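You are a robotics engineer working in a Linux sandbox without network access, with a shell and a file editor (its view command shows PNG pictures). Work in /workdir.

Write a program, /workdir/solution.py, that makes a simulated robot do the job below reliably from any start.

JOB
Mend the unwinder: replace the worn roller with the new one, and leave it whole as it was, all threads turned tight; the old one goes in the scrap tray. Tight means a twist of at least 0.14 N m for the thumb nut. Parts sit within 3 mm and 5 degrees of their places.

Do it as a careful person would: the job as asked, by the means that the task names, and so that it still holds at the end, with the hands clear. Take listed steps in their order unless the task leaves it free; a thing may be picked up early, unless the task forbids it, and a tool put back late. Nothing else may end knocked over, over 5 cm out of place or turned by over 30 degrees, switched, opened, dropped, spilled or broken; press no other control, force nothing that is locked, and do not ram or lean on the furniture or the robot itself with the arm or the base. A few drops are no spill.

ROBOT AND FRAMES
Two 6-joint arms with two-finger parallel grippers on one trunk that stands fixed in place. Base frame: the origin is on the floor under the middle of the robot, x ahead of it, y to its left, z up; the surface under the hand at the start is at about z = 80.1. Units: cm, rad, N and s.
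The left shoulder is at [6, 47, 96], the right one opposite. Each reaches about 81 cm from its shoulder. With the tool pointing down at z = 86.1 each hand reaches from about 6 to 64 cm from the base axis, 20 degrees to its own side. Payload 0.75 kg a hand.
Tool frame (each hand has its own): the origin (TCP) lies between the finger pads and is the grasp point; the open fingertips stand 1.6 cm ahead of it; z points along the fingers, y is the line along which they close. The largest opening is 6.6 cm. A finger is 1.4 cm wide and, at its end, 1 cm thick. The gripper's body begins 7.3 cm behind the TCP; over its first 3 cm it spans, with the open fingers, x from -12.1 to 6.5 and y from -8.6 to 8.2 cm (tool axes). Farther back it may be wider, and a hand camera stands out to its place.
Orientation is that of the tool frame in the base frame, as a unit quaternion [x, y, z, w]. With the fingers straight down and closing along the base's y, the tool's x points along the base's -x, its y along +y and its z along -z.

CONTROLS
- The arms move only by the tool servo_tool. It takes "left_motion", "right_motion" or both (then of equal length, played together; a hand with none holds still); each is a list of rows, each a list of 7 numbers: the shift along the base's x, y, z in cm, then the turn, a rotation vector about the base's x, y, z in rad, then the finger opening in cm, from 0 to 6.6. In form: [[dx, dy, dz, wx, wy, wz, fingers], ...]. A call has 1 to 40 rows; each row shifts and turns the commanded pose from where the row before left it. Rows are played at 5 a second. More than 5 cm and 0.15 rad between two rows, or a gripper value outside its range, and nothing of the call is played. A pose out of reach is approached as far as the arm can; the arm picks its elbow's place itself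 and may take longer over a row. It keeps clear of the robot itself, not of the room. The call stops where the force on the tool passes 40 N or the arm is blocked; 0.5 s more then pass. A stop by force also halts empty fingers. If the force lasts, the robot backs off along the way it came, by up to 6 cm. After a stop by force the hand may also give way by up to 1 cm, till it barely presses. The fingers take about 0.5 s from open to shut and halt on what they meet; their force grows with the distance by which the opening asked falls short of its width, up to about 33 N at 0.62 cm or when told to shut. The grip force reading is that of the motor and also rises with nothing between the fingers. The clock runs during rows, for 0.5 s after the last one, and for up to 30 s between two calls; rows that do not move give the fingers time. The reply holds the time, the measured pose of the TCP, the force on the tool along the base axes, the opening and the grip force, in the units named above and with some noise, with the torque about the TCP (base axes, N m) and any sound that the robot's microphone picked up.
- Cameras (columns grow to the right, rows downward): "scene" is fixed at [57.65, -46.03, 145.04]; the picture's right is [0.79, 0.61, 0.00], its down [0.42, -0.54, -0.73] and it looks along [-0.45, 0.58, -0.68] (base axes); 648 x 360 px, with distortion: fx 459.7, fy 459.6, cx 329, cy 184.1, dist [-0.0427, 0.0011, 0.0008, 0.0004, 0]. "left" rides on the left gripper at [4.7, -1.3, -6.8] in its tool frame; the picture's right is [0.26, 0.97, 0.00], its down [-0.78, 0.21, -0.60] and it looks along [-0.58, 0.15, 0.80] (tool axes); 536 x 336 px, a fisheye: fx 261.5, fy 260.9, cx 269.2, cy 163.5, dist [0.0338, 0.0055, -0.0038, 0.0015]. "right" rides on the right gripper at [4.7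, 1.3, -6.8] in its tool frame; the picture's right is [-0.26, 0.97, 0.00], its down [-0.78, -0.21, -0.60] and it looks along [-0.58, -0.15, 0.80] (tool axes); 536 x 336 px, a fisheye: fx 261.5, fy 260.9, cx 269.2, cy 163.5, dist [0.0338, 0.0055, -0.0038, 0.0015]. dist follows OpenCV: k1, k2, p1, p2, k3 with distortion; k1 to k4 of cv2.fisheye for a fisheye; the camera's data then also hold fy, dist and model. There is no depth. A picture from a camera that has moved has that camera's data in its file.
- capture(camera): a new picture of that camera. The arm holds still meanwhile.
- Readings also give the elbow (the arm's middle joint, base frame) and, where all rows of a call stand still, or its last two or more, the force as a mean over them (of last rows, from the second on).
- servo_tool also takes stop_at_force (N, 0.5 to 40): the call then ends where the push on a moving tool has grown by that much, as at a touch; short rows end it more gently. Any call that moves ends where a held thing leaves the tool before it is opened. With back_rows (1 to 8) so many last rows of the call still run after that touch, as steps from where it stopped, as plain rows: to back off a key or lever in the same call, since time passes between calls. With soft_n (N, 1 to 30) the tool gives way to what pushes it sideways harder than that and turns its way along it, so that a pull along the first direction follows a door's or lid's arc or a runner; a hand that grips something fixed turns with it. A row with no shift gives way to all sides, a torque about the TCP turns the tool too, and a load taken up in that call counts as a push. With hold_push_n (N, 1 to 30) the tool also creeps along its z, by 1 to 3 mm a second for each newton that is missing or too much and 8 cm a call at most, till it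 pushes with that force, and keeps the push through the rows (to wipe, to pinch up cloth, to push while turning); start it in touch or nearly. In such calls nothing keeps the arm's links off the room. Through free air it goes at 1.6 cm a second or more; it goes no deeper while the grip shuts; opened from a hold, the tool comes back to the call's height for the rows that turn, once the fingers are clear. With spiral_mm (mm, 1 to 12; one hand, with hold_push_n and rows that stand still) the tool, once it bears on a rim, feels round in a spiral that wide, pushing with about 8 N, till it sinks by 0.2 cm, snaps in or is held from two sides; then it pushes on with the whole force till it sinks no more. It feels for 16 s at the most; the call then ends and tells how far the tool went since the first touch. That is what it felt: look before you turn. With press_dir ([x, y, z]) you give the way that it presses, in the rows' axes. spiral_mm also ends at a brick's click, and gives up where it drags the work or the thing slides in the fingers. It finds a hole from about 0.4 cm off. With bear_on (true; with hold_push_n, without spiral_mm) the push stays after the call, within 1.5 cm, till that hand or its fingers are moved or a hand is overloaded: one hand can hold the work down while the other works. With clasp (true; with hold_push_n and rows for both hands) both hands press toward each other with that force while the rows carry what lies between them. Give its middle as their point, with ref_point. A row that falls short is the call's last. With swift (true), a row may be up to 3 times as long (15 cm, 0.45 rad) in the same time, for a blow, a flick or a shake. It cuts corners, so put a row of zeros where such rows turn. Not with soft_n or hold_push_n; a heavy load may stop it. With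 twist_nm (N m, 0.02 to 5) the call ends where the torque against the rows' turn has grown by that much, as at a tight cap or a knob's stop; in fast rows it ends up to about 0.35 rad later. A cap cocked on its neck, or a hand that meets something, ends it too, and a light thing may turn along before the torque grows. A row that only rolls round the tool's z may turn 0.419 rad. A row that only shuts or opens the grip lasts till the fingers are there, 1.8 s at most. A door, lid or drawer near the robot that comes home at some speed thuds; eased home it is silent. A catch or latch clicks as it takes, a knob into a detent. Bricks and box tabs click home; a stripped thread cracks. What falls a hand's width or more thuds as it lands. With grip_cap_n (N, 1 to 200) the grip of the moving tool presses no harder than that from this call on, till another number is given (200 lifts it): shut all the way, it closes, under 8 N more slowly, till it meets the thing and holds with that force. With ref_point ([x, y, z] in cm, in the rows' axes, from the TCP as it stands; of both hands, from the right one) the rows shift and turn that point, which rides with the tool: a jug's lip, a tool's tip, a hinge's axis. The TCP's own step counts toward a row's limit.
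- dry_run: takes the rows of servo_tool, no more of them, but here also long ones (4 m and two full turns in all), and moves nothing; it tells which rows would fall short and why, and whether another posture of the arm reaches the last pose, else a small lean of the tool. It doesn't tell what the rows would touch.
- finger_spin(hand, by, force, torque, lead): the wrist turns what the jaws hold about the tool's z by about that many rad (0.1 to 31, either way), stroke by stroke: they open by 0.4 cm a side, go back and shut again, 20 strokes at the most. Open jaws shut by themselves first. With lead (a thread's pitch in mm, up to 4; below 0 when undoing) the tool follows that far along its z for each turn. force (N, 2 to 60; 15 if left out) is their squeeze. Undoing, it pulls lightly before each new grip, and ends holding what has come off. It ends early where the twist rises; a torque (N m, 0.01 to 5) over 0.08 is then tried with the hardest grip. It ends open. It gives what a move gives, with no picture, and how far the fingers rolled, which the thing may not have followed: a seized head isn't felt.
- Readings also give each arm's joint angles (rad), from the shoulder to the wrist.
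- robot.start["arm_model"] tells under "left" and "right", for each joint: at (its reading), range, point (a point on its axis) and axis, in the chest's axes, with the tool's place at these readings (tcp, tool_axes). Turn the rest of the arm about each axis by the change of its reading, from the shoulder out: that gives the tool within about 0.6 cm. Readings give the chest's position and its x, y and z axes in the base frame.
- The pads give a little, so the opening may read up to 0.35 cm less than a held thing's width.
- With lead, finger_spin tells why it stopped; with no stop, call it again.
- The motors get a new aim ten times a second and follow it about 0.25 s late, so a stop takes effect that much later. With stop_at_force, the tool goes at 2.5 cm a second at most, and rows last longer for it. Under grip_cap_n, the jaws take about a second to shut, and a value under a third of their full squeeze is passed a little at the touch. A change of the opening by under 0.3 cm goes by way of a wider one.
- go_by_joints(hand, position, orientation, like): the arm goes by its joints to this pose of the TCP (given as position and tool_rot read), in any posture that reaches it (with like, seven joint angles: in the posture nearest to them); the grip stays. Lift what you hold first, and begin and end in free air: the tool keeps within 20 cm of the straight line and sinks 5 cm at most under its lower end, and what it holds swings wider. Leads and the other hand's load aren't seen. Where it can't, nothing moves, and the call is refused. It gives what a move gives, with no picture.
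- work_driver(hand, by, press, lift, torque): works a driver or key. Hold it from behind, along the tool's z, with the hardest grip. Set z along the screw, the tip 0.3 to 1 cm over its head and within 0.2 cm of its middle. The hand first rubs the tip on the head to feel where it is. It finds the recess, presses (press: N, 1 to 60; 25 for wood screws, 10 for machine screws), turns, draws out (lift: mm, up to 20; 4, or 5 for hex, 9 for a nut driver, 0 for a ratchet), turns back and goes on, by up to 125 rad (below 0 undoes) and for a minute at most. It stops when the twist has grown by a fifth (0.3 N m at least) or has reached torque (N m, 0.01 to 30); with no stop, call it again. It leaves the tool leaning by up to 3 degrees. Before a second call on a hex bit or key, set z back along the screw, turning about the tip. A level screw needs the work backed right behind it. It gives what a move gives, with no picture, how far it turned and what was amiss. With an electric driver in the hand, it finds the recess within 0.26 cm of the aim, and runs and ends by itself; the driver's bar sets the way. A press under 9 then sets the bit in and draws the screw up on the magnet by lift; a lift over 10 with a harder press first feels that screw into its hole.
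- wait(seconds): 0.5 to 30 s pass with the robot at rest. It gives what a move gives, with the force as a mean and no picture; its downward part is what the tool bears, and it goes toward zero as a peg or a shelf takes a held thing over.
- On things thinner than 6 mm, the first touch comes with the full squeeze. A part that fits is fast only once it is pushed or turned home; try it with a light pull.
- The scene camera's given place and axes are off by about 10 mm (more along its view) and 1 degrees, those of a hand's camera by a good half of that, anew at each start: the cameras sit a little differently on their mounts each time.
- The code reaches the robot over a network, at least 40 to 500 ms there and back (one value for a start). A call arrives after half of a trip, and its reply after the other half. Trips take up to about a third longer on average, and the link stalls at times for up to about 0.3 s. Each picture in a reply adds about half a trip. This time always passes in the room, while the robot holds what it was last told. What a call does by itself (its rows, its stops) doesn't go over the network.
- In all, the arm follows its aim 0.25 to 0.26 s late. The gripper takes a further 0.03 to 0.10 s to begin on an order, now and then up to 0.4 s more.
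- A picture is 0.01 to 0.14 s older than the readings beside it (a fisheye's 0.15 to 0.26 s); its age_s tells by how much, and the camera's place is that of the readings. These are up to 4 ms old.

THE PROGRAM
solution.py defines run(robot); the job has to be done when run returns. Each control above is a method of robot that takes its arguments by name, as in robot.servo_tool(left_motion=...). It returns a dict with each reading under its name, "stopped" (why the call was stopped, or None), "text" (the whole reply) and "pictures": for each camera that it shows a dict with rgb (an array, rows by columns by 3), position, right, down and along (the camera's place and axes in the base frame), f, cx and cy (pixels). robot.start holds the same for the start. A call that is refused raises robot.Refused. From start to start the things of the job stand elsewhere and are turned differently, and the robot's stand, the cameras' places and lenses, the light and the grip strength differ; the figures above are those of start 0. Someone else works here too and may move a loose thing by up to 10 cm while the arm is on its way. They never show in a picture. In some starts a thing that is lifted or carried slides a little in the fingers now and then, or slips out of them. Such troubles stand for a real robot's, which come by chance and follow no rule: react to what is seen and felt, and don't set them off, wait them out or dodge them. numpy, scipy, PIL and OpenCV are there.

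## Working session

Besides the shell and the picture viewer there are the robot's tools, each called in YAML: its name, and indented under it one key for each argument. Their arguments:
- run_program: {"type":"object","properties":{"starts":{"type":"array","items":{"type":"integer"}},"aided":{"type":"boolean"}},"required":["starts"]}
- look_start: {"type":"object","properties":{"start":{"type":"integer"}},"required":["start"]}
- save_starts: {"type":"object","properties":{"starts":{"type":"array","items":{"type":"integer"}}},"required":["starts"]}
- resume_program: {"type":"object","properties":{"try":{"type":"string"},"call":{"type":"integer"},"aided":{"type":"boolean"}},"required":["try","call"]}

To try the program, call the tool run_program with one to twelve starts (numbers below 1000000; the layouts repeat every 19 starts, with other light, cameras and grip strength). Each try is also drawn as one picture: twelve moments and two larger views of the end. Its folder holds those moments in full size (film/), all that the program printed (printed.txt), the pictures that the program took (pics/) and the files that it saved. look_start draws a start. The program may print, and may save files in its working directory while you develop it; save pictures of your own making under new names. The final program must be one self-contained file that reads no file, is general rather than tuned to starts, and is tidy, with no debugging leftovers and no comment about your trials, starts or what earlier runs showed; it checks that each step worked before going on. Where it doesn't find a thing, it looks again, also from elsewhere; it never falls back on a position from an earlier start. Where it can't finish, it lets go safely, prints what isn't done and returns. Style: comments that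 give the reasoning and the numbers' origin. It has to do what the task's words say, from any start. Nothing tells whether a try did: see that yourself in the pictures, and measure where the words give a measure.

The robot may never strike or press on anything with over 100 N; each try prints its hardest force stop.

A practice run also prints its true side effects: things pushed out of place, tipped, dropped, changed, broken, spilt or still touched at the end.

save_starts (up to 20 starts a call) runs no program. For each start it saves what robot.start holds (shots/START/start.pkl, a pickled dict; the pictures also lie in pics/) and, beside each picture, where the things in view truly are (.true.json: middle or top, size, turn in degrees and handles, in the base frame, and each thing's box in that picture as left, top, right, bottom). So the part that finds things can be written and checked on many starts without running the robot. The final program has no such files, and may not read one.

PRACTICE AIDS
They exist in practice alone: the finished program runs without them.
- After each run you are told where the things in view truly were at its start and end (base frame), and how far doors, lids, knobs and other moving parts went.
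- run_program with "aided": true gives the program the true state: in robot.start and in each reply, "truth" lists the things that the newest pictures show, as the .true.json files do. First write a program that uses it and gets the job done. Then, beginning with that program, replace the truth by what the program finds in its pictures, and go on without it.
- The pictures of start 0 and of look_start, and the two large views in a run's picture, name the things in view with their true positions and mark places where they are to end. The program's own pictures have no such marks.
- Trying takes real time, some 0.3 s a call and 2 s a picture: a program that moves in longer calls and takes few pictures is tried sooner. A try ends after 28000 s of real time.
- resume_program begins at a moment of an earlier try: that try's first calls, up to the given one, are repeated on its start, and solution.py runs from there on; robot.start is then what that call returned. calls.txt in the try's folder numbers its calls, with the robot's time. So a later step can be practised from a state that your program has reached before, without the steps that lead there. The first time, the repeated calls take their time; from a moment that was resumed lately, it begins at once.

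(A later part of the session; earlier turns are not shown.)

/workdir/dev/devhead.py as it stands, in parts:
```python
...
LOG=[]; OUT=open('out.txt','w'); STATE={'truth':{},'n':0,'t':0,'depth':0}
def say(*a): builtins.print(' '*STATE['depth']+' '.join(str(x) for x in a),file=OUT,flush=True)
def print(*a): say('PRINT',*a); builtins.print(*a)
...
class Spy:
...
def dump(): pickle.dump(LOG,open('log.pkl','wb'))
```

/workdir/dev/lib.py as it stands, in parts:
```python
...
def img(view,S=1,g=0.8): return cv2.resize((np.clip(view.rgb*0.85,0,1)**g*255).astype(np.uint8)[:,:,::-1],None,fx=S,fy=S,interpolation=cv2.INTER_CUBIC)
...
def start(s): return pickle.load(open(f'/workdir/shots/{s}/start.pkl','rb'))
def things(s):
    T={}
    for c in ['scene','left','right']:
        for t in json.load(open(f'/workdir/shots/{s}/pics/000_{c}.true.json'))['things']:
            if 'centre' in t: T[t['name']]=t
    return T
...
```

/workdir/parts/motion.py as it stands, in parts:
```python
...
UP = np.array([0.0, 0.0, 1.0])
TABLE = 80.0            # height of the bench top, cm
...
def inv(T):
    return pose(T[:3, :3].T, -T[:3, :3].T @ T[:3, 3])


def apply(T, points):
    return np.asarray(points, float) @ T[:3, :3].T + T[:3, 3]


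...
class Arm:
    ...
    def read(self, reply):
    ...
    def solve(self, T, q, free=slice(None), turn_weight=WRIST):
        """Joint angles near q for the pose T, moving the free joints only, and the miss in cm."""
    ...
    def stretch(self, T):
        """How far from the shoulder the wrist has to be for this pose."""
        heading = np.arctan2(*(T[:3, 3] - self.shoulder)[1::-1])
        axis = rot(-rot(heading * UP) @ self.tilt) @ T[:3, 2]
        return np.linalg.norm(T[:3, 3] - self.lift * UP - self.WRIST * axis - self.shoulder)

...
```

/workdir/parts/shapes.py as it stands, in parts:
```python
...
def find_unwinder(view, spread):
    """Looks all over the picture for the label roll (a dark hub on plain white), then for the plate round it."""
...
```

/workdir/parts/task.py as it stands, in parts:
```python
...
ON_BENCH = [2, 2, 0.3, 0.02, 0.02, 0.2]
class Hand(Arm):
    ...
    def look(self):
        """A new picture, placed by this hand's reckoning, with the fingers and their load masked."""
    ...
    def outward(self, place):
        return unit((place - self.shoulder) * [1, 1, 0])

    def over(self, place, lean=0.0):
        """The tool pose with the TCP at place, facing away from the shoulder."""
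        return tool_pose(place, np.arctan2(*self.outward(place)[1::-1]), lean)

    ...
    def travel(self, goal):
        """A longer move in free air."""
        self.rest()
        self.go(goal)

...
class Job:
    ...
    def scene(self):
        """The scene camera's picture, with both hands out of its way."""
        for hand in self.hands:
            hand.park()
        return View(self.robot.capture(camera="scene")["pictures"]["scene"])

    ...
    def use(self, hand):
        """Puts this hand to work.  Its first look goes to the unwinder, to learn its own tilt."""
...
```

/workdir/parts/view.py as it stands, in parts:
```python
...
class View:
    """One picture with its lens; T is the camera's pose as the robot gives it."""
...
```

```bash
cd /workdir && cat parts/task.py
```

```text
# ---------------------------------------------------------------------------
# A hand: an arm with its camera, and what it holds
# ---------------------------------------------------------------------------

TIPS = 1.6              # cm from the TCP to the fingertips
AJAR = 4.6              # opening on the way to a part: 0.8 cm to spare a side
LOOSE = 3.8             # opening that just frees a part
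CLEAR = TABLE + 9.0     # a load that is carried this high clears the stud by 1.6 cm
HOVER = TABLE + 12.5    # an empty hand travels with its TCP this high

# How far off a guess may be: shifts (cm) and turns (rad), see fit_outline.
ROUGH = [2, 2, 1.5, 0.08, 0.08, 0.1]        # before a hand's tilt is known
KNOWN = [0.5, 0.5, 0.15, 0.006, 0.006, 0.03]
ON_BENCH = [2, 2, 0.3, 0.02, 0.02, 0.2]


class Hand(Arm):
    def __init__(self, robot, side):
        super().__init__(robot, side)
        view = View(robot.start["pictures"][side])
        self.mount = inv(view.T) @ self.T       # the tool in the camera's frame
        self.given_mount, self.mounts = self.mount, []
        self.unwinder = None                    # its pose in this hand's own reckoning
        self.held, self.grasp = None, None      # the part in the fingers, and its pose in the tool's frame
        self.parked = False
        self.fit_mount(view)

    # Seeing

    def fit_mount(self, view):
        """The camera sits up to 1 cm off its given place; the open fingers in its picture tell where."""
        outline = finger_outline(self.opening)
        shifts = grid(*[0.3 if self.mounts else 1.5] * 3, step=0.15)
        start = self.mount @ pose(place=shifts[edge_scores(view, outline, self.mount, shifts, 3.0).argmax()])
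        fit = fit_outline(view, lambda eye: finger_outline(self.opening), self.given_mount,
                          [0.5, 0.5, 0.5, 0.007, 0.007, 0.007], (8, 5, 3, 2, 1.5), start, 0.9)
        if fit.match > 0.6:
            self.mounts.append(difference(self.given_mount, fit.T))
            self.mount = stepped(self.given_mount, np.median(self.mounts, axis=0))

    def look(self):
        """A new picture, placed by this hand's reckoning, with the fingers and their load masked."""
        view = View(self.robot.capture(camera=self.side)["pictures"][self.side])
        if not self.held and self.opening > 4 and len(self.mounts) < 7:
            self.fit_mount(view)
        view.T = self.T @ inv(self.mount)
        share = np.linspace(0, 1, 12)[:, None]
        for near, far, inner, outer in finger_corners(self.opening):
            # Both long edges, drawn on beyond the picture's border.
            outside = view.project(apply(self.mount, near + 1.9 * share * (outer - near)))
            inside = view.project(apply(self.mount, far + 1.3 * share * (inner - far)))
            beyond = outside[-1] + 30 * (outside[-1] - outside[-3])
            view.hide(np.r_[outside, [beyond, [beyond[0], 900], [inside[-1, 0], 900]], inside[::-1]])
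        if self.held:
            self.fit_load(view)
            hull = view.project(apply(self.mount @ self.grasp, self.held.hull()))
            view.hide(cv2.convexHull(hull.astype(np.float32))[:, 0])
        return view

    def fit_load(self, view):
        """Finds how the part sits in the fingers.  It can slide along them and pivot between them."""
        self.check_load()
        fit = locate(view, self.held.outline, [self.load], (0.5, 0.1, 0.5), [0.3, 0.05, 0.3, 0.015, 0.05, 0.01], 0.03)
        if fit.match > 0.5:
            self.grasp = inv(self.T) @ fit.T

    def sight(self):
        """Looks at the unwinder.  It stands level on the bench, so it also tells the hand's true tilt and height."""
        view, fit = self.look(), None
        if self.unwinder is not None:
            fit = best_fit([locate(view, unwinder_outline, [self.unwinder], (0.6, 0.6, 0), KNOWN)], 0.6, 30)
        fit = fit or find_unwinder(view, ROUGH)
        if not fit:
            raise Trouble("the %s hand doesn't see the unwinder" % self.side)
        seen = inv(self.T) @ fit.T
        self.correct(seen[:3, 2], TABLE + inv(seen)[2, 3])
        unwinder = self.T @ seen
        self.unwinder = standing(*unwinder[:2, 3], TABLE, rotvec(unwinder)[2])
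        view.T = self.T @ inv(self.mount)
        return view

    def spindle(self, height):
        """The point on the spindle's axis this far above the bench."""
        return self.unwinder[:3, 3] + height * UP

    def on_spindle(self, view, part, low, high):
        """The height of the part's top if the picture shows it on the spindle between low and high, else None."""
        fit = locate(view, part.outline, [shifted(self.unwinder, (low + high) / 2 * UP)],
                     (0, 0, (high - low) / 2), [0.02, 0.02, 0.5, 0.01, 0.01, 0.01], 0.03)
        return fit.T[2, 3] - TABLE if fit.match > 0.55 else None

    # Choosing poses

    def outward(self, place):
        return unit((place - self.shoulder) * [1, 1, 0])

    def over(self, place, lean=0.0):
        """The tool pose with the TCP at place, facing away from the shoulder."""
        return tool_pose(place, np.arctan2(*self.outward(place)[1::-1]), lean)

    def least_lean(self, *places, stretch=58.5):
        """The smallest lean with which the hand reaches all places without its arm getting straight."""
        for lean in np.arange(0, 1.0, 0.02):
            if all(self.stretch(self.over(place, lean)) <= stretch for place in places):
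                return lean
        return 1.0

    def lean_for(self, part, *tops):
        """The lean that takes a part, upright, between these places and over all that is in between."""
        low = [top + (TIPS - part.bite) * UP for top in tops]
        high = [np.r_[top[:2], CLEAR + part.height + TIPS - part.bite] for top in tops]
        return max(self.least_lean(*low), self.least_lean(*high, stretch=59.4))

    def round_part(self, top, bite, lean):
        """The tool pose whose pads lie on an upright part from its top down by bite."""
        return self.over(top - bite / 2 * UP, lean) @ pose(place=(0, 0, bite / 2 - TIPS))

    @property
    def load(self):
        return self.T @ self.grasp

    @property
    def lean(self):
        """The lean at which the load is upright."""
        return np.arctan2(-self.grasp[0, 2], -self.grasp[2, 2]) if self.held else 0.0

    def carrying(self, top):
        """The tool pose that holds the load upright with its top at this place."""
        T = self.over(top, self.lean)
        return shifted(T, top - apply(T, self.grasp[:3, 3]))

    def vantage(self, place, z=HOVER):
        """A pose from which the camera sees a place on the bench clear of the fingers and their load."""
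        T = self.carrying(np.r_[place[:2], CLEAR + self.held.height]) if self.held else self.over(np.r_[place[:2], z])
        camera, outward = apply(T, inv(self.mount)[:3, 3]), self.outward(place)
        # The free part of the picture lies 0.3 rad outward from the tool's axis.
        T = shifted(T, ((place - camera) @ outward - (camera[2] - TABLE) * np.tan(self.lean + 0.3)) * outward)
        while self.stretch(T) > 58.5:
            T = shifted(T, -0.5 * outward)
        return T

    # Moving and gripping

    def go(self, *goals, **options):
        self.parked = False
        stopped = self.move(*goals, **options)
        if self.held:
            self.check_load()
        if stopped:
            raise Trouble("the %s hand was stopped: %s" % (self.side, stopped))

    def travel(self, goal):
        """A longer move in free air."""
        self.rest()
        self.go(goal)

    def settle(self, goal, level=0.06, height=0.15):
        """Brings the TCP this near to the goal, as far as the readings tell."""
        miss = difference(self.T, goal)
        if np.linalg.norm(miss[:3]) > 0.7 or np.linalg.norm(miss[3:]) > 0.04:
            self.go(goal, step=1.0)
        for _ in range(8):
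            miss = difference(self.T, goal)
            rest_is_good = abs(miss[2]) < height and np.linalg.norm(miss[3:]) < 0.02
            if rest_is_good and np.linalg.norm(miss[:2]) < level:
                break
            self.nudge(goal, rest_is_good)

    def rise(self, z):
        """Straight up until the TCP is at z, or as far as the arm reaches."""
        goal = shifted(self.T, max(z - self.T[2, 3], 0) * UP)
        while self.stretch(goal) > self.REACH and goal[2, 3] > self.T[2, 3]:
            goal = shifted(goal, -0.2 * UP)
        self.go(goal, step=1.0)
        if self.T[2, 3] < goal[2, 3] - 1.0:
            raise Trouble("the %s hand is held back" % self.side)

    def set_fingers(self, opening, **options):
        self.send(self.finger_rows(opening), **options)

    def check_grip(self, part):
        """The opening tells whether the fingers have the part; the pads give up to 0.35 cm."""
        if not -0.45 < self.opening - 2 * part.radius < 0.15:
            raise Trouble("the fingers shut to %.1f cm, which isn't the %s" % (self.opening, part.name))

    def check_load(self):
        if self.opening < 2 * self.held.radius - 0.7:
            part, self.held = self.held, None
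            raise Trouble("the %s slipped out of the fingers" % part.name)

    def take(self, part, T):
        """Shuts the fingers on the part at pose T and lifts it clear of everything."""
        self.set_fingers(0.0, grip_cap_n=200)
        self.check_grip(part)
        # The part's turn about its own axis is of no account, and the fingers centre it.
        axis = unit(self.T[:3, :3].T @ T[:3, 2] * [1, 0, 1])
        self.held = part
        self.grasp = pose(np.column_stack([np.cross([0, 1, 0], axis), [0, 1, 0], axis]),
                          apply(inv(self.T), T[:3, 3]) * [1, 0, 1])
        self.look()
        self.rise(self.T[2, 3] + CLEAR + part.height - self.load[2, 3])

    def release(self):
        """Stops pressing, lets go, and draws back upward."""
        self.drive([self.q])
        self.held = None
        self.set_fingers(LOOSE)

    def park(self):
        """To the side, where it is out of the other hand's way and the scene camera's."""
        if not self.parked:
            self.fingers = OPEN
            self.go(self.over(np.array([23, 0.7 * self.shoulder[1], 102])), step=3.0)
            self.parked = True


# ---------------------------------------------------------------------------
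# The job
# ---------------------------------------------------------------------------

STROKE = 3.4            # rad of roll per grip, half to each side of the middle
STROKE_TIPS = 6.55      # height of the fingertips on the nut: it is covered at any height, and the roller is clear


class Job:
    def __init__(self, robot):
        self.robot = robot
        self.hands = [Hand(robot, side) for side in ("left", "right")]
        self.hand = None                # the one at work; the other is parked
        self.spindle = None             # the rough place of its foot
        self.tray = None                # its pose when last seen
        self.places = {}                # where each loose part's top was when last seen

    def attempt(self, step, tries=4):
        """Each step begins by looking at how things are, so after a mishap it is simply begun again."""
        for left in range(tries, 0, -1):
            try:
                return step()
            except Trouble as trouble:
                if left == 1:
                    raise
                print("%s; trying again" % trouble)
                self.clear_hand()

    def clear_hand(self):
        """Puts down what the hand holds and lifts it clear."""
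        hand = self.hand
        if hand and hand.held:
            hand.rise(hand.T[2, 3] + CLEAR + hand.held.height - hand.load[2, 3])
            self.put_aside()
        elif hand and not hand.parked:
            hand.set_fingers(max(hand.fingers, LOOSE))
            hand.rise(HOVER)

    # Finding things

    def scene(self):
        """The scene camera's picture, with both hands out of its way."""
        for hand in self.hands:
            hand.park()
        return View(self.robot.capture(camera="scene")["pictures"]["scene"])

    def survey(self):
        view = self.scene()
        fit = find_unwinder(view, ON_BENCH)
        if not fit:
            raise Trouble("the unwinder wasn't found")
        self.spindle = fit.T[:3, 3] * [1, 1, 0] + TABLE * UP
        tray, roller = find_tray(view, ON_BENCH), find_part(view, NEW, ON_BENCH)
        before = self.spindle
        self.visit()
        # The scene camera is up to 3 cm off, but by much the same for all things.
        if tray:
            self.tray = shifted(standing(*tray.T[:2, 3], TABLE, rotvec(tray.T)[2]), self.spindle - before)
        if roller:
            self.places[NEW] = np.r_[roller.T[:2, 3], TABLE + NEW.height] + self.spindle - before

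    def use(self, hand):
        """Puts this hand to work.  Its first look goes to the unwinder, to learn its own tilt."""
        for other in self.hands:
            if other is not hand:
                other.park()
        self.hand = hand
        if hand.unwinder is None:
            hand.travel(hand.vantage(self.spindle, HOVER + 4.5))
            hand.sight()
        return hand

    def visit(self, hand=None):
        """Brings a hand over the spindle, by default the one that stands best to it, and gives its picture."""
        if hand is None:
            hand = min(self.hands, key=lambda hand: hand.stretch(hand.over(self.spindle + 8 * UP)) - 3 * (hand is self.hand))
        self.use(hand)
        hand.fingers = AJAR
        hand.travel(hand.vantage(hand.spindle(0) + hand.outward(hand.spindle(0))))
        view = hand.sight()
        self.spindle = hand.spindle(0)
        return view

    def choose(self, part, *tops):
        """Puts to work the hand that takes the part between these places with the least lean."""
        return self.use(min(self.hands, key=lambda hand: hand.lean_for(part, *tops) - 0.05 * (hand is self.hand)))

    def spot(self, part):
        """Where the part's top is now, by the working hand's camera."""
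        hand = self.hand
        hand.fingers = OPEN
        hand.travel(hand.vantage(self.places[part]))
        fit = find_part(hand.look(), part, ON_BENCH)
        if not fit:
            raise Trouble("the %s wasn't found" % part.name)
        self.places[part] = fit.T[:3, 3]
        return self.places[part]

    def free_spot(self):
        """A bare place on the bench near the unwinder, where the hand reaches straight down."""
        hand = self.hand
        hand.travel(hand.vantage(hand.spindle(0) - 6 * hand.outward(hand.spindle(0))))
        view = hand.look()
        return bare_place(view, hand.unwinder, hand.shoulder)

    # Moving parts

    def pick_up(self, part, goal):
        """Takes a part from the bench so that it can be carried upright to goal."""
        self.choose(part, self.places[part], goal)
        hand, top = self.hand, self.spot(part)
        lean = hand.lean_for(part, top, goal)
        hand.fingers = AJAR
        hand.go(hand.round_part(np.r_[top[:2], HOVER - 1], part.bite, lean))
        for above in (3.5, 0.0):
            hand.settle(hand.round_part(top + above * UP, part.bite, lean), 0.15, 0.2)
            fit = locate(hand.look(), part.outline, [standing(*top)], (0.8, 0.8, 0), ON_BENCH, 0.08)
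            if fit.match < 0.6:
                raise Trouble("the %s isn't where it was" % part.name)
            top = fit.T[:3, 3]
        hand.settle(hand.round_part(top, part.bite, lean), 0.12)
        hand.take(part, standing(*top))

    def pull_off(self, part, height, goal):
        """Takes a part off the spindle so that it can be carried upright to goal."""
        hand = self.hand
        lean = hand.lean_for(part, hand.spindle(height), goal)
        hand.fingers = AJAR
        if hand.T[2, 3] > HOVER - 2:
            hand.go(hand.round_part(hand.spindle(HOVER - TABLE - 1), part.bite, lean))
            hand.settle(hand.round_part(hand.spindle(height + 3), part.bite, lean), 0.2, 0.3)
            hand.sight()
        for _ in range(2):
            hand.settle(hand.round_part(hand.spindle(height), part.bite, lean), 0.1)
            hand.sight()
        hand.take(part, standing(*hand.spindle(height)))

    def put_down(self, foot):
        """Stands the load on the place foot.  Aimed 0.6 cm deeper, the soft arm presses with some 3 N."""
        hand, part = self.hand, self.hand.held
        top = foot + part.height * UP
        hand.go(hand.carrying(np.r_[top[:2], CLEAR + part.height]))
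        hand.go(hand.carrying(top + 1.5 * UP), step=1.0)
        hand.look()
        hand.go(hand.carrying(top - 0.6 * UP), step=0.4)
        hand.release()
        self.places[part] = top
        hand.rise(HOVER)

    def put_aside(self):
        self.put_down(self.free_spot())

    def put_on(self, seat):
        """Lowers the load over the stud until its top is at the height seat."""
        hand, part = self.hand, self.hand.held
        hand.travel(hand.carrying(hand.spindle(CLEAR - TABLE + part.height)))
        hand.sight()
        for _ in range(4):
            for _ in range(4):
                hand.settle(hand.carrying(hand.spindle(STUD_TIP + 0.45 + part.height)))
                hand.sight()
                if np.linalg.norm((apply(hand.load, -part.height * UP) - hand.spindle(0))[:2]) < 0.08:
                    break
            # A load that comes to rest on the tip is slid to the middle under light pressure.
            entered = max(seat, ROLLER_SEATED - 0.6 + part.height)
            for _ in range(3):
                hand.go(hand.carrying(hand.spindle(entered - 0.4)), step=0.3)
                hand.sight()
                if hand.load[2, 3] - TABLE < entered + 0.3:
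                    break
            else:
                hand.rise(hand.T[2, 3] + TABLE + STUD_TIP + 0.6 + part.height - hand.load[2, 3])
                continue
            if entered > seat:
                hand.go(hand.carrying(hand.spindle(seat - 0.5)), step=0.5)
            hand.release()
            return
        raise Trouble("the %s doesn't go onto the spindle" % part.name)

    # Turning the nut

    def line_up(self):
        """Puts the open fingers round the nut, with the tool's axis on the spindle's; gives the nut's height."""
        hand = self.hand
        for _ in range(4):
            height = hand.on_spindle(hand.sight(), NUT, NUT_TIGHT - 0.3, NUT_LOOSE + 0.3)
            if height is None:
                raise Trouble("the nut isn't on the stud")
            place = hand.spindle(STROKE_TIPS + TIPS)
            goal = hand.over(place, hand.least_lean(place, stretch=59.8))
            if hand.T[2, 3] > place[2] + 2.5:
                hand.settle(shifted(goal, 1.8 * UP), 0.15, 0.3)
                continue
            far = np.linalg.norm(difference(hand.T, goal)[:3]) > 0.6
            hand.settle(goal, 0.08)
            if not far:
                break
        return height

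    def stroke(self, way, grip=200, **options):
        """Turns the nut once, way being +1 to do it up; tells whether the twist ended the turn."""
        hand = self.hand
        hand.send(hand.finger_rows(LOOSE) + hand.roll_rows(-way * STROKE / 2 - hand.roll) + hand.finger_rows(LOOSE, 2)
                  + hand.finger_rows(0.0), grip_cap_n=grip)
        hand.check_grip(NUT)
        stopped = hand.send(hand.roll_rows(way * STROKE) + hand.finger_rows(0.0, 2), **options)
        hand.send(hand.finger_rows(LOOSE) + hand.roll_rows(-hand.roll) + hand.finger_rows(LOOSE, 2))
        return stopped

    # The steps

    def nut_off(self):
        view, hand = self.visit(), self.hand
        if hand.on_spindle(view, NUT, NUT_TIGHT - 0.3, NUT_LOOSE + 0.3) is None:
            return
        # Six turns free it; then it rests on the stud's plain tip and rises no more.
        for _ in range(10):
            height = self.line_up()
            self.stroke(-1)
            self.stroke(-1)
            if height > NUT_LOOSE - 0.08:
                break
        else:
            raise Trouble("the nut doesn't come undone")
        self.pull_off(NUT, self.line_up(), hand.spindle(NUT_LOOSE))
        self.put_aside()

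    def find_tray(self):
        hand = self.hand
        hand.travel(hand.vantage(self.tray[:3, 3]))
        view = hand.look()
        fit = find_tray(view, ON_BENCH)
        if not fit:
            raise Trouble("the tray wasn't found")
        self.tray = standing(*fit.T[:2, 3], TABLE, rotvec(fit.T)[2])
        return view

    def worn_to_tray(self):
        goal = self.tray[:3, 3] + (TRAY_FLOOR + WORN.height) * UP
        hand = self.choose(WORN, self.spindle + ROLLER_SEATED * UP, goal)
        self.find_tray()
        goal = self.tray[:3, 3] + (TRAY_FLOOR + WORN.height) * UP
        view = self.visit(hand)
        if hand.on_spindle(view, WORN, ROLLER_SEATED - 0.2, ROLLER_SEATED + 0.2):
            self.pull_off(WORN, ROLLER_SEATED, goal)
            self.find_tray()
            self.put_down(self.tray[:3, 3] + TRAY_FLOOR * UP)
        view = self.find_tray()

    def new_on(self):
        self.pick_up(NEW, self.spindle + (STUD_TIP + NEW.height) * UP)
        self.put_on(ROLLER_SEATED)
        hand = self.hand
        hand.rise(HOVER)
        if not hand.on_spindle(self.visit(), NEW, ROLLER_SEATED - 0.2, ROLLER_SEATED + 0.2):
            raise Trouble("the new roller isn't seated")

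    def nut_on(self):
        view, hand = self.visit(), self.hand
        if hand.on_spindle(view, NUT, NUT_TIGHT - 0.3, NUT_LOOSE + 0.3) is None:
            self.pick_up(NUT, self.spindle + (STUD_TIP + NUT.height) * UP)
            self.put_on(NUT_LOOSE)
        self.screw()
```

```bash
cd /workdir && cat dev/devhead.py dev/exp.py dev/lib.py dev/build.sh dev/o.sh; ls . dev parts runs
```

```text
# ======================= dev harness =======================
import pickle, time, functools, traceback, builtins
np.set_printoptions(precision=2,suppress=True,linewidth=220)
LOG=[]; OUT=open('out.txt','w'); STATE={'truth':{},'n':0,'t':0,'depth':0}
def say(*a): builtins.print(' '*STATE['depth']+' '.join(str(x) for x in a),file=OUT,flush=True)
def print(*a): say('PRINT',*a); builtins.print(*a)
def truth(name): return STATE['truth'].get(name)
def note(r):
    for t in r.get('truth',[]):
        if 'centre' in t:
            o=STATE['truth'].get(t['name']); job=STATE.get('job'); held=job and job.hand and job.hand.held
            if o and np.linalg.norm(np.subtract(o['centre'],t['centre']))>1.0 and not (held and held.name in t['name']): say('   ** moved',t['name'],o['centre'],'->',t['centre'],'tilt',t.get('tilt'),'call',STATE['n'])
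            STATE['truth'][t['name']]=t
class Spy:
    def __init__(s,r): s.r=r; s.start=r.start; s.Refused=r.Refused; note(r.start)
    def __getattr__(s,k):
        def f(**kw):
            try: r=getattr(s.r,k)(**kw)
            except s.Refused as e: say('   !! refused',k,str(e)[:150]); raise
            STATE['n']+=1; STATE['last']=r; STATE['t']=r.get('t',STATE['t']); note(r)
            if r.get('stopped'): say('   !! call',STATE['n'],'stopped:',r['stopped'][:150])
            for l in r.get('text','').split('\n'):
                if 'sound' in l.lower() or 'heard' in l.lower(): say('   !! call',STATE['n'],l[:150])
            if k=='capture' and kw['camera']=='scene': LOG.append(dict(n=STATE['n'],pic=r['pictures']['scene'],side='scene',truth=dict(STATE['truth'])))
            return r
        return f
def tr(name):
    t=truth(name); return t and (t['centre'],t['yaw'],t['tilt'])
def wrap_method(cls,name,before=None,after=None):
    f=getattr(cls,name)
    def g(self,*a,**k):
        if before: before(self,*a,**k)
        STATE['depth']+=bool(before)
        try: r=f(self,*a,**k)
        finally: STATE['depth']-=bool(before)
        if after: after(self,r,*a,**k)
        return r
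    setattr(cls,name,g)
def _look(self,v):
    LOG.append(dict(n=STATE['n'],pic=STATE['last']['pictures'][self.side],side=self.side,T=self.T,q=self.q,opening=self.opening,mount=self.mount,held=self.held and self.held.name,grasp=self.grasp,unw=self.unwinder,truth=dict(STATE['truth']),hidden=v.hidden))
    if self.held: say('look',len(LOG)-1,'grasp',self.grasp[:3,3],'lean',round(self.lean,3),'fit',STATE['fit'],'true',tr('thumb nut' if self.held is NUT else self.held.name))
wrap_method(Hand,'look',after=_look)
_locate=locate
def locate(*a,**k):
    f=_locate(*a,**k); STATE['fit']=(round(f.match,2),f.count); return f
def _sight(h,v):
    s=''
    if h.held: s=f'foot {apply(h.load,-h.held.height*UP)-h.spindle(0)}'
    say('sight',len(LOG)-1,'n',STATE['n'],h.side[0],STATE['fit'],h.unwinder[:2,3],'tilt',np.degrees(h.tilt[:2]).round(1),'lift',round(h.lift,2),'tcp',h.T[:3,3]-h.spindle(0),'st',round(h.stretch(h.T),1),s)
wrap_method(Hand,'sight',after=_sight)
wrap_method(Hand,'on_spindle',after=lambda h,r,v,p,*a: say(' on_spindle',p.name,r and round(r,2),STATE['fit'],tr('thumb nut' if p is NUT else p.name)))
wrap_method(Hand,'check_grip',after=lambda h,r,p: p is NUT and STATE.get('stroke') or say('grip',p.name,h.opening))
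_settle=Hand.settle
def settle(h,goal,*a,**k):
    n=STATE['n']; _settle(h,goal,*a,**k); m=difference(h.T,goal)
    if STATE['n']-n>8: say('settle calls',STATE['n']-n,'miss',m[:3],np.degrees(m[3:]))
Hand.settle=settle
def short(x):
    return x.name if isinstance(x,Part) else x.side if isinstance(x,Hand) else x
for name in [n for n in vars(Job) if callable(vars(Job)[n]) and n not in ('__init__','attempt','use','stroke','line_up')]:
    wrap_method(Job,name,before=lambda j,*a,name=name,**k: say('>',name,*[short(x) for x in a],'n',STATE['n'],'t',STATE['t']))
wrap_method(Job,'__init__',after=lambda j,r,*a: STATE.update(job=j))
wrap_method(Job,'spot',after=lambda j,r,p: say(' spotted',len(LOG)-1,r,tr('thumb nut' if p is NUT else p.name)))
wrap_method(Job,'free_spot',after=lambda j,r: say(' free',len(LOG)-1,r-j.hand.spindle(0)))
wrap_method(Job,'find_tray',after=lambda j,r: say(' tray',len(LOG)-1,j.tray[:2,3],tr('scrap tray')))
_stroke=Job.stroke
def stroke(j,*a,**k):
    STATE['stroke']=True
    try: return _stroke(j,*a,**k)
    finally: STATE['stroke']=False
Job.stroke=stroke
def dump(): pickle.dump(LOG,open('log.pkl','wb'))
def rd(h,tag): 
    r=h.reply; s=h.side; lag=np.degrees(difference(h.forward(h.q)[0],h.command)[3:]@h.command[:3,2])
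    say('  ',tag,STATE['n'],'op',h.opening,'gf',r[s+'_grasp_force'],'F',r[s+'_contact_force'],'tz',r[s+'_torque'][2],'roll',round(np.degrees(h.roll),1),'lag',round(lag,2),'tcp',h.T[:3,3]-h.unwinder[:3,3],'nut',tr('thumb nut'))
def screw(j):
    h=j.hand
    for i in range(20):
        if i%2==0: z=j.line_up()
        if z<7.62: break
        st=j.stroke(1,grip=10,twist_nm=.1); say('stroke',i,st,tr('thumb nut'))
        if st: break
    say('READY',STATE['n'])
    for k in range(5):
        j.line_up()
        h.send(h.finger_rows(LOOSE)+h.roll_rows(-1.7-h.roll)+h.finger_rows(LOOSE,2)+h.finger_rows(0.),grip_cap_n=200); rd(h,'shut')
        for i in range(16):
            h.send(h.roll_rows(.2,.05)+h.finger_rows(0.,2)); rd(h,'turn')
            if h.reply[h.side+'_torque'][2]>.3: break
        h.send(h.finger_rows(LOOSE)+h.roll_rows(-h.roll)+h.finger_rows(LOOSE,2))
        if i<15: break
    j.line_up()
Job.screw=screw
def run(robot):
    try:
        j=Job(Spy(robot))
        for step in (j.survey,j.nut_off,j.worn_to_tray,j.new_on,j.nut_on): j.attempt(step,2)
        j.clear_hand(); j.hand.park()
    except Exception: say(traceback.format_exc())
    dump()
import sys,pickle,glob,json,os,time
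sys.path.insert(0,'/workdir/dev')
from mont import mont
PARTS=['motion','view','shapes','task']
for n in PARTS:
    f=f'/workdir/parts/{n}.py'
    if os.path.exists(f): exec(compile(open(f).read(),f,'exec'))
np.set_printoptions(precision=2,suppress=True,linewidth=200)
def img(view,S=1,g=0.8): return cv2.resize((np.clip(view.rgb*0.85,0,1)**g*255).astype(np.uint8)[:,:,::-1],None,fx=S,fy=S,interpolation=cv2.INTER_CUBIC)
def dots(im,uv,S=1,col=(0,255,0),r=1):
    for p in uv:
        if np.isfinite(p).all() and abs(p).max()<5000: cv2.circle(im,tuple(np.round(((p+0.5)*S-0.5)*16).astype(int)),int(r*16),col,-1,cv2.LINE_AA,4)
def start(s): return pickle.load(open(f'/workdir/shots/{s}/start.pkl','rb'))
def things(s):
    T={}
    for c in ['scene','left','right']:
        for t in json.load(open(f'/workdir/shots/{s}/pics/000_{c}.true.json'))['things']:
            if 'centre' in t: T[t['name']]=t
    return T
def toolT(r,side): return pose(Rotation.from_quat(r[side+'_tool_rot']).as_matrix(),r[side+'_position'])
def truth(r,name):
    for t in r.get('truth',[]):
        if t['name']==name and 'centre' in t: return t
#!/bin/bash
cd /workdir; cat parts/motion.py parts/view.py parts/shapes.py parts/task.py "$@" > solution.py; python3 -m py_compile solution.py
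#!/bin/bash
# o.sh run [grep -v pattern]
sed 's/\([^ ]\)  */\1 /g; s/\[ /[/g; s/ \]/]/g' /workdir/runs/$1/out.txt | grep -Ev "${2:-^$}" | cut -c1-210
.:
__pycache__
dev
parts
pics
runs
shots
solution.py
start0
view

dev:
ba_fingers.py
ba_unw.py
build.sh
cam.py
devhead.py
exp.py
exp2.py
explore1.py
fingers.pkl
head.py
kin.py
lib.py
mont.py
motion_v1.py
o.sh
showlog.py
unw.pkl

parts:
motion.py
shapes.py
task.py
view.py

runs:
002_start0
003_start0
004_start0
005_start0
006_start0
007_start19
007_start4
008_start0
008_start25
008_start30
008_start9
009_start0
010_start0
011_start0
011_start2
012_start0
012_start2
013_start1
013_start9
014_start1
015_start1
015_start18
015_start2
015_start9
016_start1
017_start1
```

```bash
cd /workdir && export OMP_NUM_THREADS=1 && cat dev/mont.py && python3 - <<'E'
exec(open('dev/lib.py').read())
for s in range(19):
    T=things(s)
    u=T['unwinder'] if 'unwinder' in T else None
    sp=np.array(T['thumb nut']['centre'])
    print(s,'sp',sp[:2],'yaw',u and u['yaw'],{k[:9]:(np.array(v['centre'])-sp)[:2].round(0).tolist() for k,v in T.items() if k not in('thumb nut','worn roller','unwinder')})
ims=[]
for s in (2,4,8,14,16,18):
    v=View(start(s)['pictures']['scene'])
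    ims.append(img(v,1,1.0))
cv2.imwrite('view/a.png',np.vstack([np.hstack(ims[i:i+2]) for i in (0,2,4)]))
E
```

```text
import cv2,numpy as np,sys
def mont(ims,cols,out,labels=None):
    h=max(i.shape[0] for i in ims); w=max(i.shape[1] for i in ims)
    rows=(len(ims)+cols-1)//cols
    M=np.zeros((rows*h,cols*w,3),np.uint8)
    for k,i in enumerate(ims):
        i=i.copy()
        if labels: cv2.putText(i,str(labels[k]),(4,16),cv2.FONT_HERSHEY_SIMPLEX,0.55,(0,255,0),2)
        M[k//cols*h:k//cols*h+i.shape[0],k%cols*w:k%cols*w+i.shape[1]]=i
    cv2.imwrite(out,M)
0 sp [29.2 -3.3] yaw -90.0 {'new rolle': [13.0, 10.0], 'read butt': [19.0, 3.0], 'scrap tra': [-2.0, -11.0], 'reagent r': [23.0, -10.0], 'well plat': [23.0, 37.0], 'six-well ': [23.0, 37.0], 'shaker po': [38.0, 5.0], 'lab beake': [40.0, 15.0], 'barcode l': [38.0, 21.0], 'wash bott': [34.0, -14.0], 'shaker sp': [38.0, -6.0], 'twelve-we': [38.0, 27.0]}
1 sp [39.2 -3.3] yaw -90.0 {'new rolle': [-5.0, -7.0], 'scrap tra': [7.0, -10.0], 'read butt': [19.0, 3.0], 'reagent r': [23.0, -10.0], 'wash bott': [34.0, -14.0], 'well plat': [23.0, 37.0], 'six-well ': [23.0, 37.0]}
2 sp [44.2 -3.3] yaw -90.0 {'new rolle': [-6.0, -10.0], 'scrap tra': [2.0, -14.0], 'read butt': [19.0, 3.0]}
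3 sp [39.2 -3.3] yaw -90.0 {'new rolle': [-0.0, -13.0], 'scrap tra': [9.0, -11.0], 'read butt': [19.0, 3.0]}
4 sp [39.2  6.7] yaw -90.0 {'new rolle': [-5.0, -7.0], 'scrap tra': [5.0, -14.0], 'reagent r': [23.0, -10.0], 'wash bott': [34.0, -14.0], 'well plat': [23.0, 37.0], 'six-well ': [23.0, 37.0]}
5 sp [39.2  6.7] yaw -90.0 {'new rolle': [-1.0, -10.0], 'read butt': [19.0, 3.0], 'scrap tra': [9.0, -11.0], 'well plat': [23.0, 37.0], 'six-well ': [23.0, 37.0], 'reagent r': [23.0, -10.0], 'shaker po': [38.0, 5.0]}
6 sp [34.2  1.7] yaw -90.0 {'new rolle': [-2.0, -14.0], 'scrap tra': [9.0, -11.0], 'reagent r': [23.0, -10.0], 'read butt': [19.0, 3.0], 'wash bott': [34.0, -14.0]}
7 sp [34.2 -8.3] yaw -90.0 {'new rolle': [-0.0, -8.0], 'read butt': [19.0, 3.0], 'scrap tra': [9.0, -11.0], 'reagent r': [23.0, -10.0]}
8 sp [39.2 11.7] yaw -90.0 {'new rolle': [-2.0, -6.0], 'scrap tra': [9.0, -11.0], 'reagent r': [23.0, -10.0], 'wash bott': [34.0, -14.0]}
9 sp [29.2  1.7] yaw -90.0 {'new rolle': [-4.0, -13.0], 'scrap tra': [9.0, -11.0], 'read butt': [19.0, 3.0], 'reagent r': [23.0, -10.0], 'wash bott': [34.0, -14.0], 'well plat': [23.0, 37.0], 'six-well ': [23.0, 37.0], 'shaker po': [38.0, 5.0], 'lab beake': [40.0, 15.0], 'twelve-we': [38.0, 27.0]}
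10 sp [34.2  1.7] yaw -90.0 {'new rolle': [-3.0, -11.0], 'scrap tra': [7.0, -10.0], 'read butt': [19.0, 3.0], 'reagent r': [23.0, -10.0], 'wash bott': [34.0, -14.0], 'well plat': [23.0, 37.0], 'six-well ': [23.0, 37.0], 'shaker sp': [38.0, -6.0], 'shaker po': [38.0, 5.0]}
11 sp [29.2  1.7] yaw -90.0 {'new rolle': [-6.0, -8.0], 'scrap tra': [5.0, -11.0], 'read butt': [19.0, 3.0], 'reagent r': [23.0, -10.0], 'wash bott': [34.0, -14.0], 'shaker sp': [38.0, -6.0], 'shaker po': [38.0, 5.0]}
12 sp [44.2  6.7] yaw -90.0 {'new rolle': [14.0, 4.0], 'scrap tra': [1.0, -13.0], 'reagent r': [23.0, -10.0], 'read butt': [19.0, 3.0]}
13 sp [29.2  1.7] yaw -90.0 {'new rolle': [-4.0, -12.0], 'scrap tra': [9.0, -11.0], 'read butt': [19.0, 3.0], 'reagent r': [23.0, -10.0], 'wash bott': [34.0, -14.0], 'shaker po': [38.0, 5.0]}
14 sp [39.2 11.7] yaw -90.0 {'new rolle': [-4.0, -12.0], 'read butt': [19.0, 3.0], 'scrap tra': [9.0, -11.0], 'reagent r': [23.0, -10.0], 'well plat': [23.0, 37.0], 'six-well ': [23.0, 37.0], 'shaker po': [38.0, 5.0]}
15 sp [34.2 -3.3] yaw -90.0 {'new rolle': [0.0, -14.0], 'scrap tra': [9.0, -11.0], 'reagent r': [23.0, -10.0], 'read butt': [19.0, 3.0], 'wash bott': [34.0, -14.0], 'shaker sp': [38.0, -6.0]}
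16 sp [44.2 -3.3] yaw -90.0 {'new rolle': [-4.0, -12.0], 'scrap tra': [9.0, -11.0], 'read butt': [19.0, 3.0]}
17 sp [39.2  1.7] yaw -90.0 {'new rolle': [-3.0, -7.0], 'scrap tra': [9.0, -11.0], 'reagent r': [23.0, -10.0], 'read butt': [19.0, 3.0]}
18 sp [44.2  6.7] yaw -90.0 {'new rolle': [-1.0, -12.0], 'scrap tra': [9.0, -11.0], 'read butt': [19.0, 3.0]}
```

View /workdir/view/a.png

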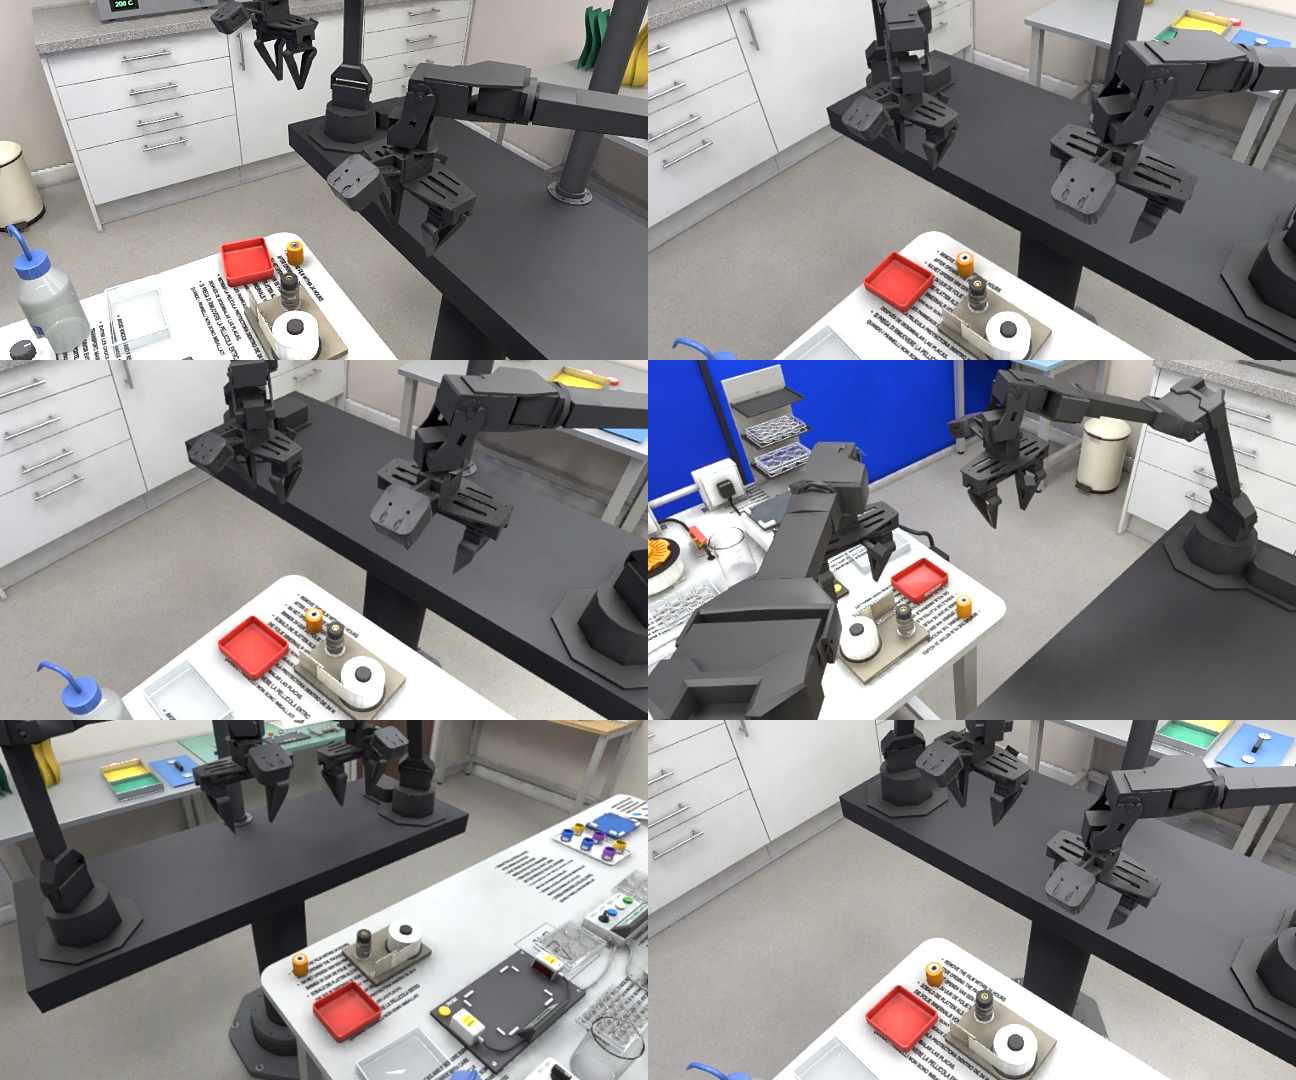

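```bash
cd /workdir && export OMP_NUM_THREADS=1 && python3 - <<'E'
exec(open('dev/lib.py').read())
class R: start=start(1)
for side in ('left','right'):
    h=Hand(R,side); m=R.start['arm_model'][side]
    print(side,np.array(m['range'])[h.JOINTS].tolist(), h.shoulder)
    for lean,d,z in((-.45,42,99),(-.35,42,99),(-.4,40,97),(-.45,38,97),(-.3,40,100)):
        T=h.over(h.shoulder*[1,1,0]+d*h.outward(np.array([39,0,80.]))+z*UP,lean)
        q,miss=h.solve(T,h.q); cam=apply(T,inv(h.mount)[:3,3])
        r=np.linalg.norm((cam-h.shoulder)[:2]); H=cam[2]-80
        print(lean,d,z,q,round(miss,2),round(h.stretch(T),1),'sees',np.round(r+H*np.tan(lean+np.radians([0,27,70])),0))
E
cat runs/016_start1/out.txt | grep -E '^ *> ' | cut -c1-80 | head -60; tail -5 runs/016_start1/calls.txt | cut -c1-200
```

```text
left [[-3.05433, 3.05433], [-1.81514, 1.22173], [0.03491, 3.10669], [-3.05433, 3.05433], [-1.8326, 2.19911], [-3.05433, 3.05433]] [ 6.01 47.   95.99]
-0.45 42 99 [ 0.96  0.55  1.07 -0.    1.97 -0.  ] 0.0 54.9 sees [27. 41. 67.]
-0.35 42 99 [ 0.96  0.47  1.17 -0.    1.85 -0.  ] 0.0 53.5 sees [30. 43. 72.]
-0.4 40 97 [ 0.96  0.44  1.3  -0.    1.8  -0.  ] 0.0 51.6 sees [28. 40. 66.]
-0.45 38 97 [ 0.96  0.41  1.37 -0.    1.81 -0.  ] 0.0 50.4 sees [24. 37. 62.]
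-0.3 40 100 [ 0.96  0.36  1.31 -0.    1.77 -0.  ] 0.0 51.4 sees [29. 42. 75.]
right [[-3.05433, 3.05433], [-1.81514, 1.22173], [0.03491, 3.10669], [-3.05433, 3.05433], [-1.8326, 2.19911], [-3.05433, 3.05433]] [  5.99 -47.    95.99]
-0.45 42 99 [ 0.96  0.55  1.07 -0.    1.97 -0.  ] 0.0 54.9 sees [28. 42. 67.]
-0.35 42 99 [ 0.96  0.47  1.17 -0.    1.85 -0.  ] 0.0 53.5 sees [31. 44. 72.]
-0.4 40 97 [ 0.96  0.44  1.3  -0.    1.8  -0.  ] 0.0 51.6 sees [28. 40. 65.]
-0.45 38 97 [ 0.96  0.41  1.37 -0.    1.81 -0.  ] 0.0 50.4 sees [25. 38. 61.]
-0.3 40 100 [ 0.96  0.36  1.31 -0.    1.77 -0.  ] 0.0 51.4 sees [30. 43. 74.]
> survey n 0 t 0
 > scene n 0 t 0
 > visit n 3 t 9.1
> nut_off n 9 t 28.9
 > visit n 9 t 28.9
 > pull_off nut 8.1034877395429 [39.53 -4.38 88.1 ] n 80 t 172.6
 > put_aside n 91 t 183.9
  > free_spot n 91 t 183.9
  > put_down [ 41.2 -22.6  80. ] n 94 t 187.8
> worn_to_tray n 101 t 208.8
 > choose worn roller [39.48 -4.34 86.  ] [ 45.88 -14.36  84.4 ] n 101 t 208.8
 > find_tray n 101 t 208.8
 > visit right n 104 t 212.7
 > pull_off worn roller 6.0 [ 45.67 -14.01  84.4 ] n 107 t 218.0
 > find_tray n 128 t 244.4
 > put_down [ 45.73 -14.12  80.4 ] n 131 t 249.0
 > find_tray n 138 t 267.0
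> new_on n 141 t 270.1
 > pick_up new roller [39.5  -4.36 91.35] n 141 t 270.1
  > choose new roller [ 34.36 -11.22  84.  ] [39.5  -4.36 91.35] n 141 t 270.1
  > spot new roller n 141 t 270.1
 > put_on 6.0 n 156 t 295.2
 > visit n 171 t 322.9
> nut_on n 174 t 325.9
 > visit n 174 t 325.9
 > pick_up nut [39.48 -4.35 88.75] n 177 t 329.3
  > choose nut [ 41.2 -22.6  81.4] [39.48 -4.35 88.75] n 177 t 329.3
  > spot nut n 177 t 329.3
 > put_on 8.1 n 188 t 352.1
> clear_hand n 294 t 562.7
293 561.8 s go_by_joints
294 562.7 s go_by_joints
295 563.7 s servo_tool
296 566.9 s servo_tool
297 572.3 s servo_tool
```

```bash
cd /workdir && cp -r parts dev/parts_v2 && python3 - <<'E'
import re
p='parts/task.py'; s=open(p).read()
s=s.replace('''    # Moving and gripping
''','''    def overview(self, place):
        """A picture of all the bench that this arm reaches round a place, taken from high up and leaning back."""
        self.travel(self.over(self.shoulder * [1, 1, 0] + 43 * self.outward(place) + (TABLE + 20) * UP, -0.4))
        return self.look()

    # Moving and gripping
''')
open(p,'w').write(s)
E
cat > dev/exp.py <<'E'
def run(robot):
    try:
        j=Job(Spy(robot))
        v=j.scene(); fit=find_unwinder(v,ON_BENCH); say('scene',fit and (fit.T[:3,3],fit.match,fit.count))
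        j.spindle=fit.T[:3,3]*[1,1,0]+TABLE*UP if fit else np.array([38,0,80.])
        for h in j.hands:
            j.use(h); h.overview(j.spindle); LOG[-1]['over']=True
    except Exception: say(traceback.format_exc())
    dump()
E
dev/build.sh dev/devhead.py dev/exp.py
```

```text
(no output)
```

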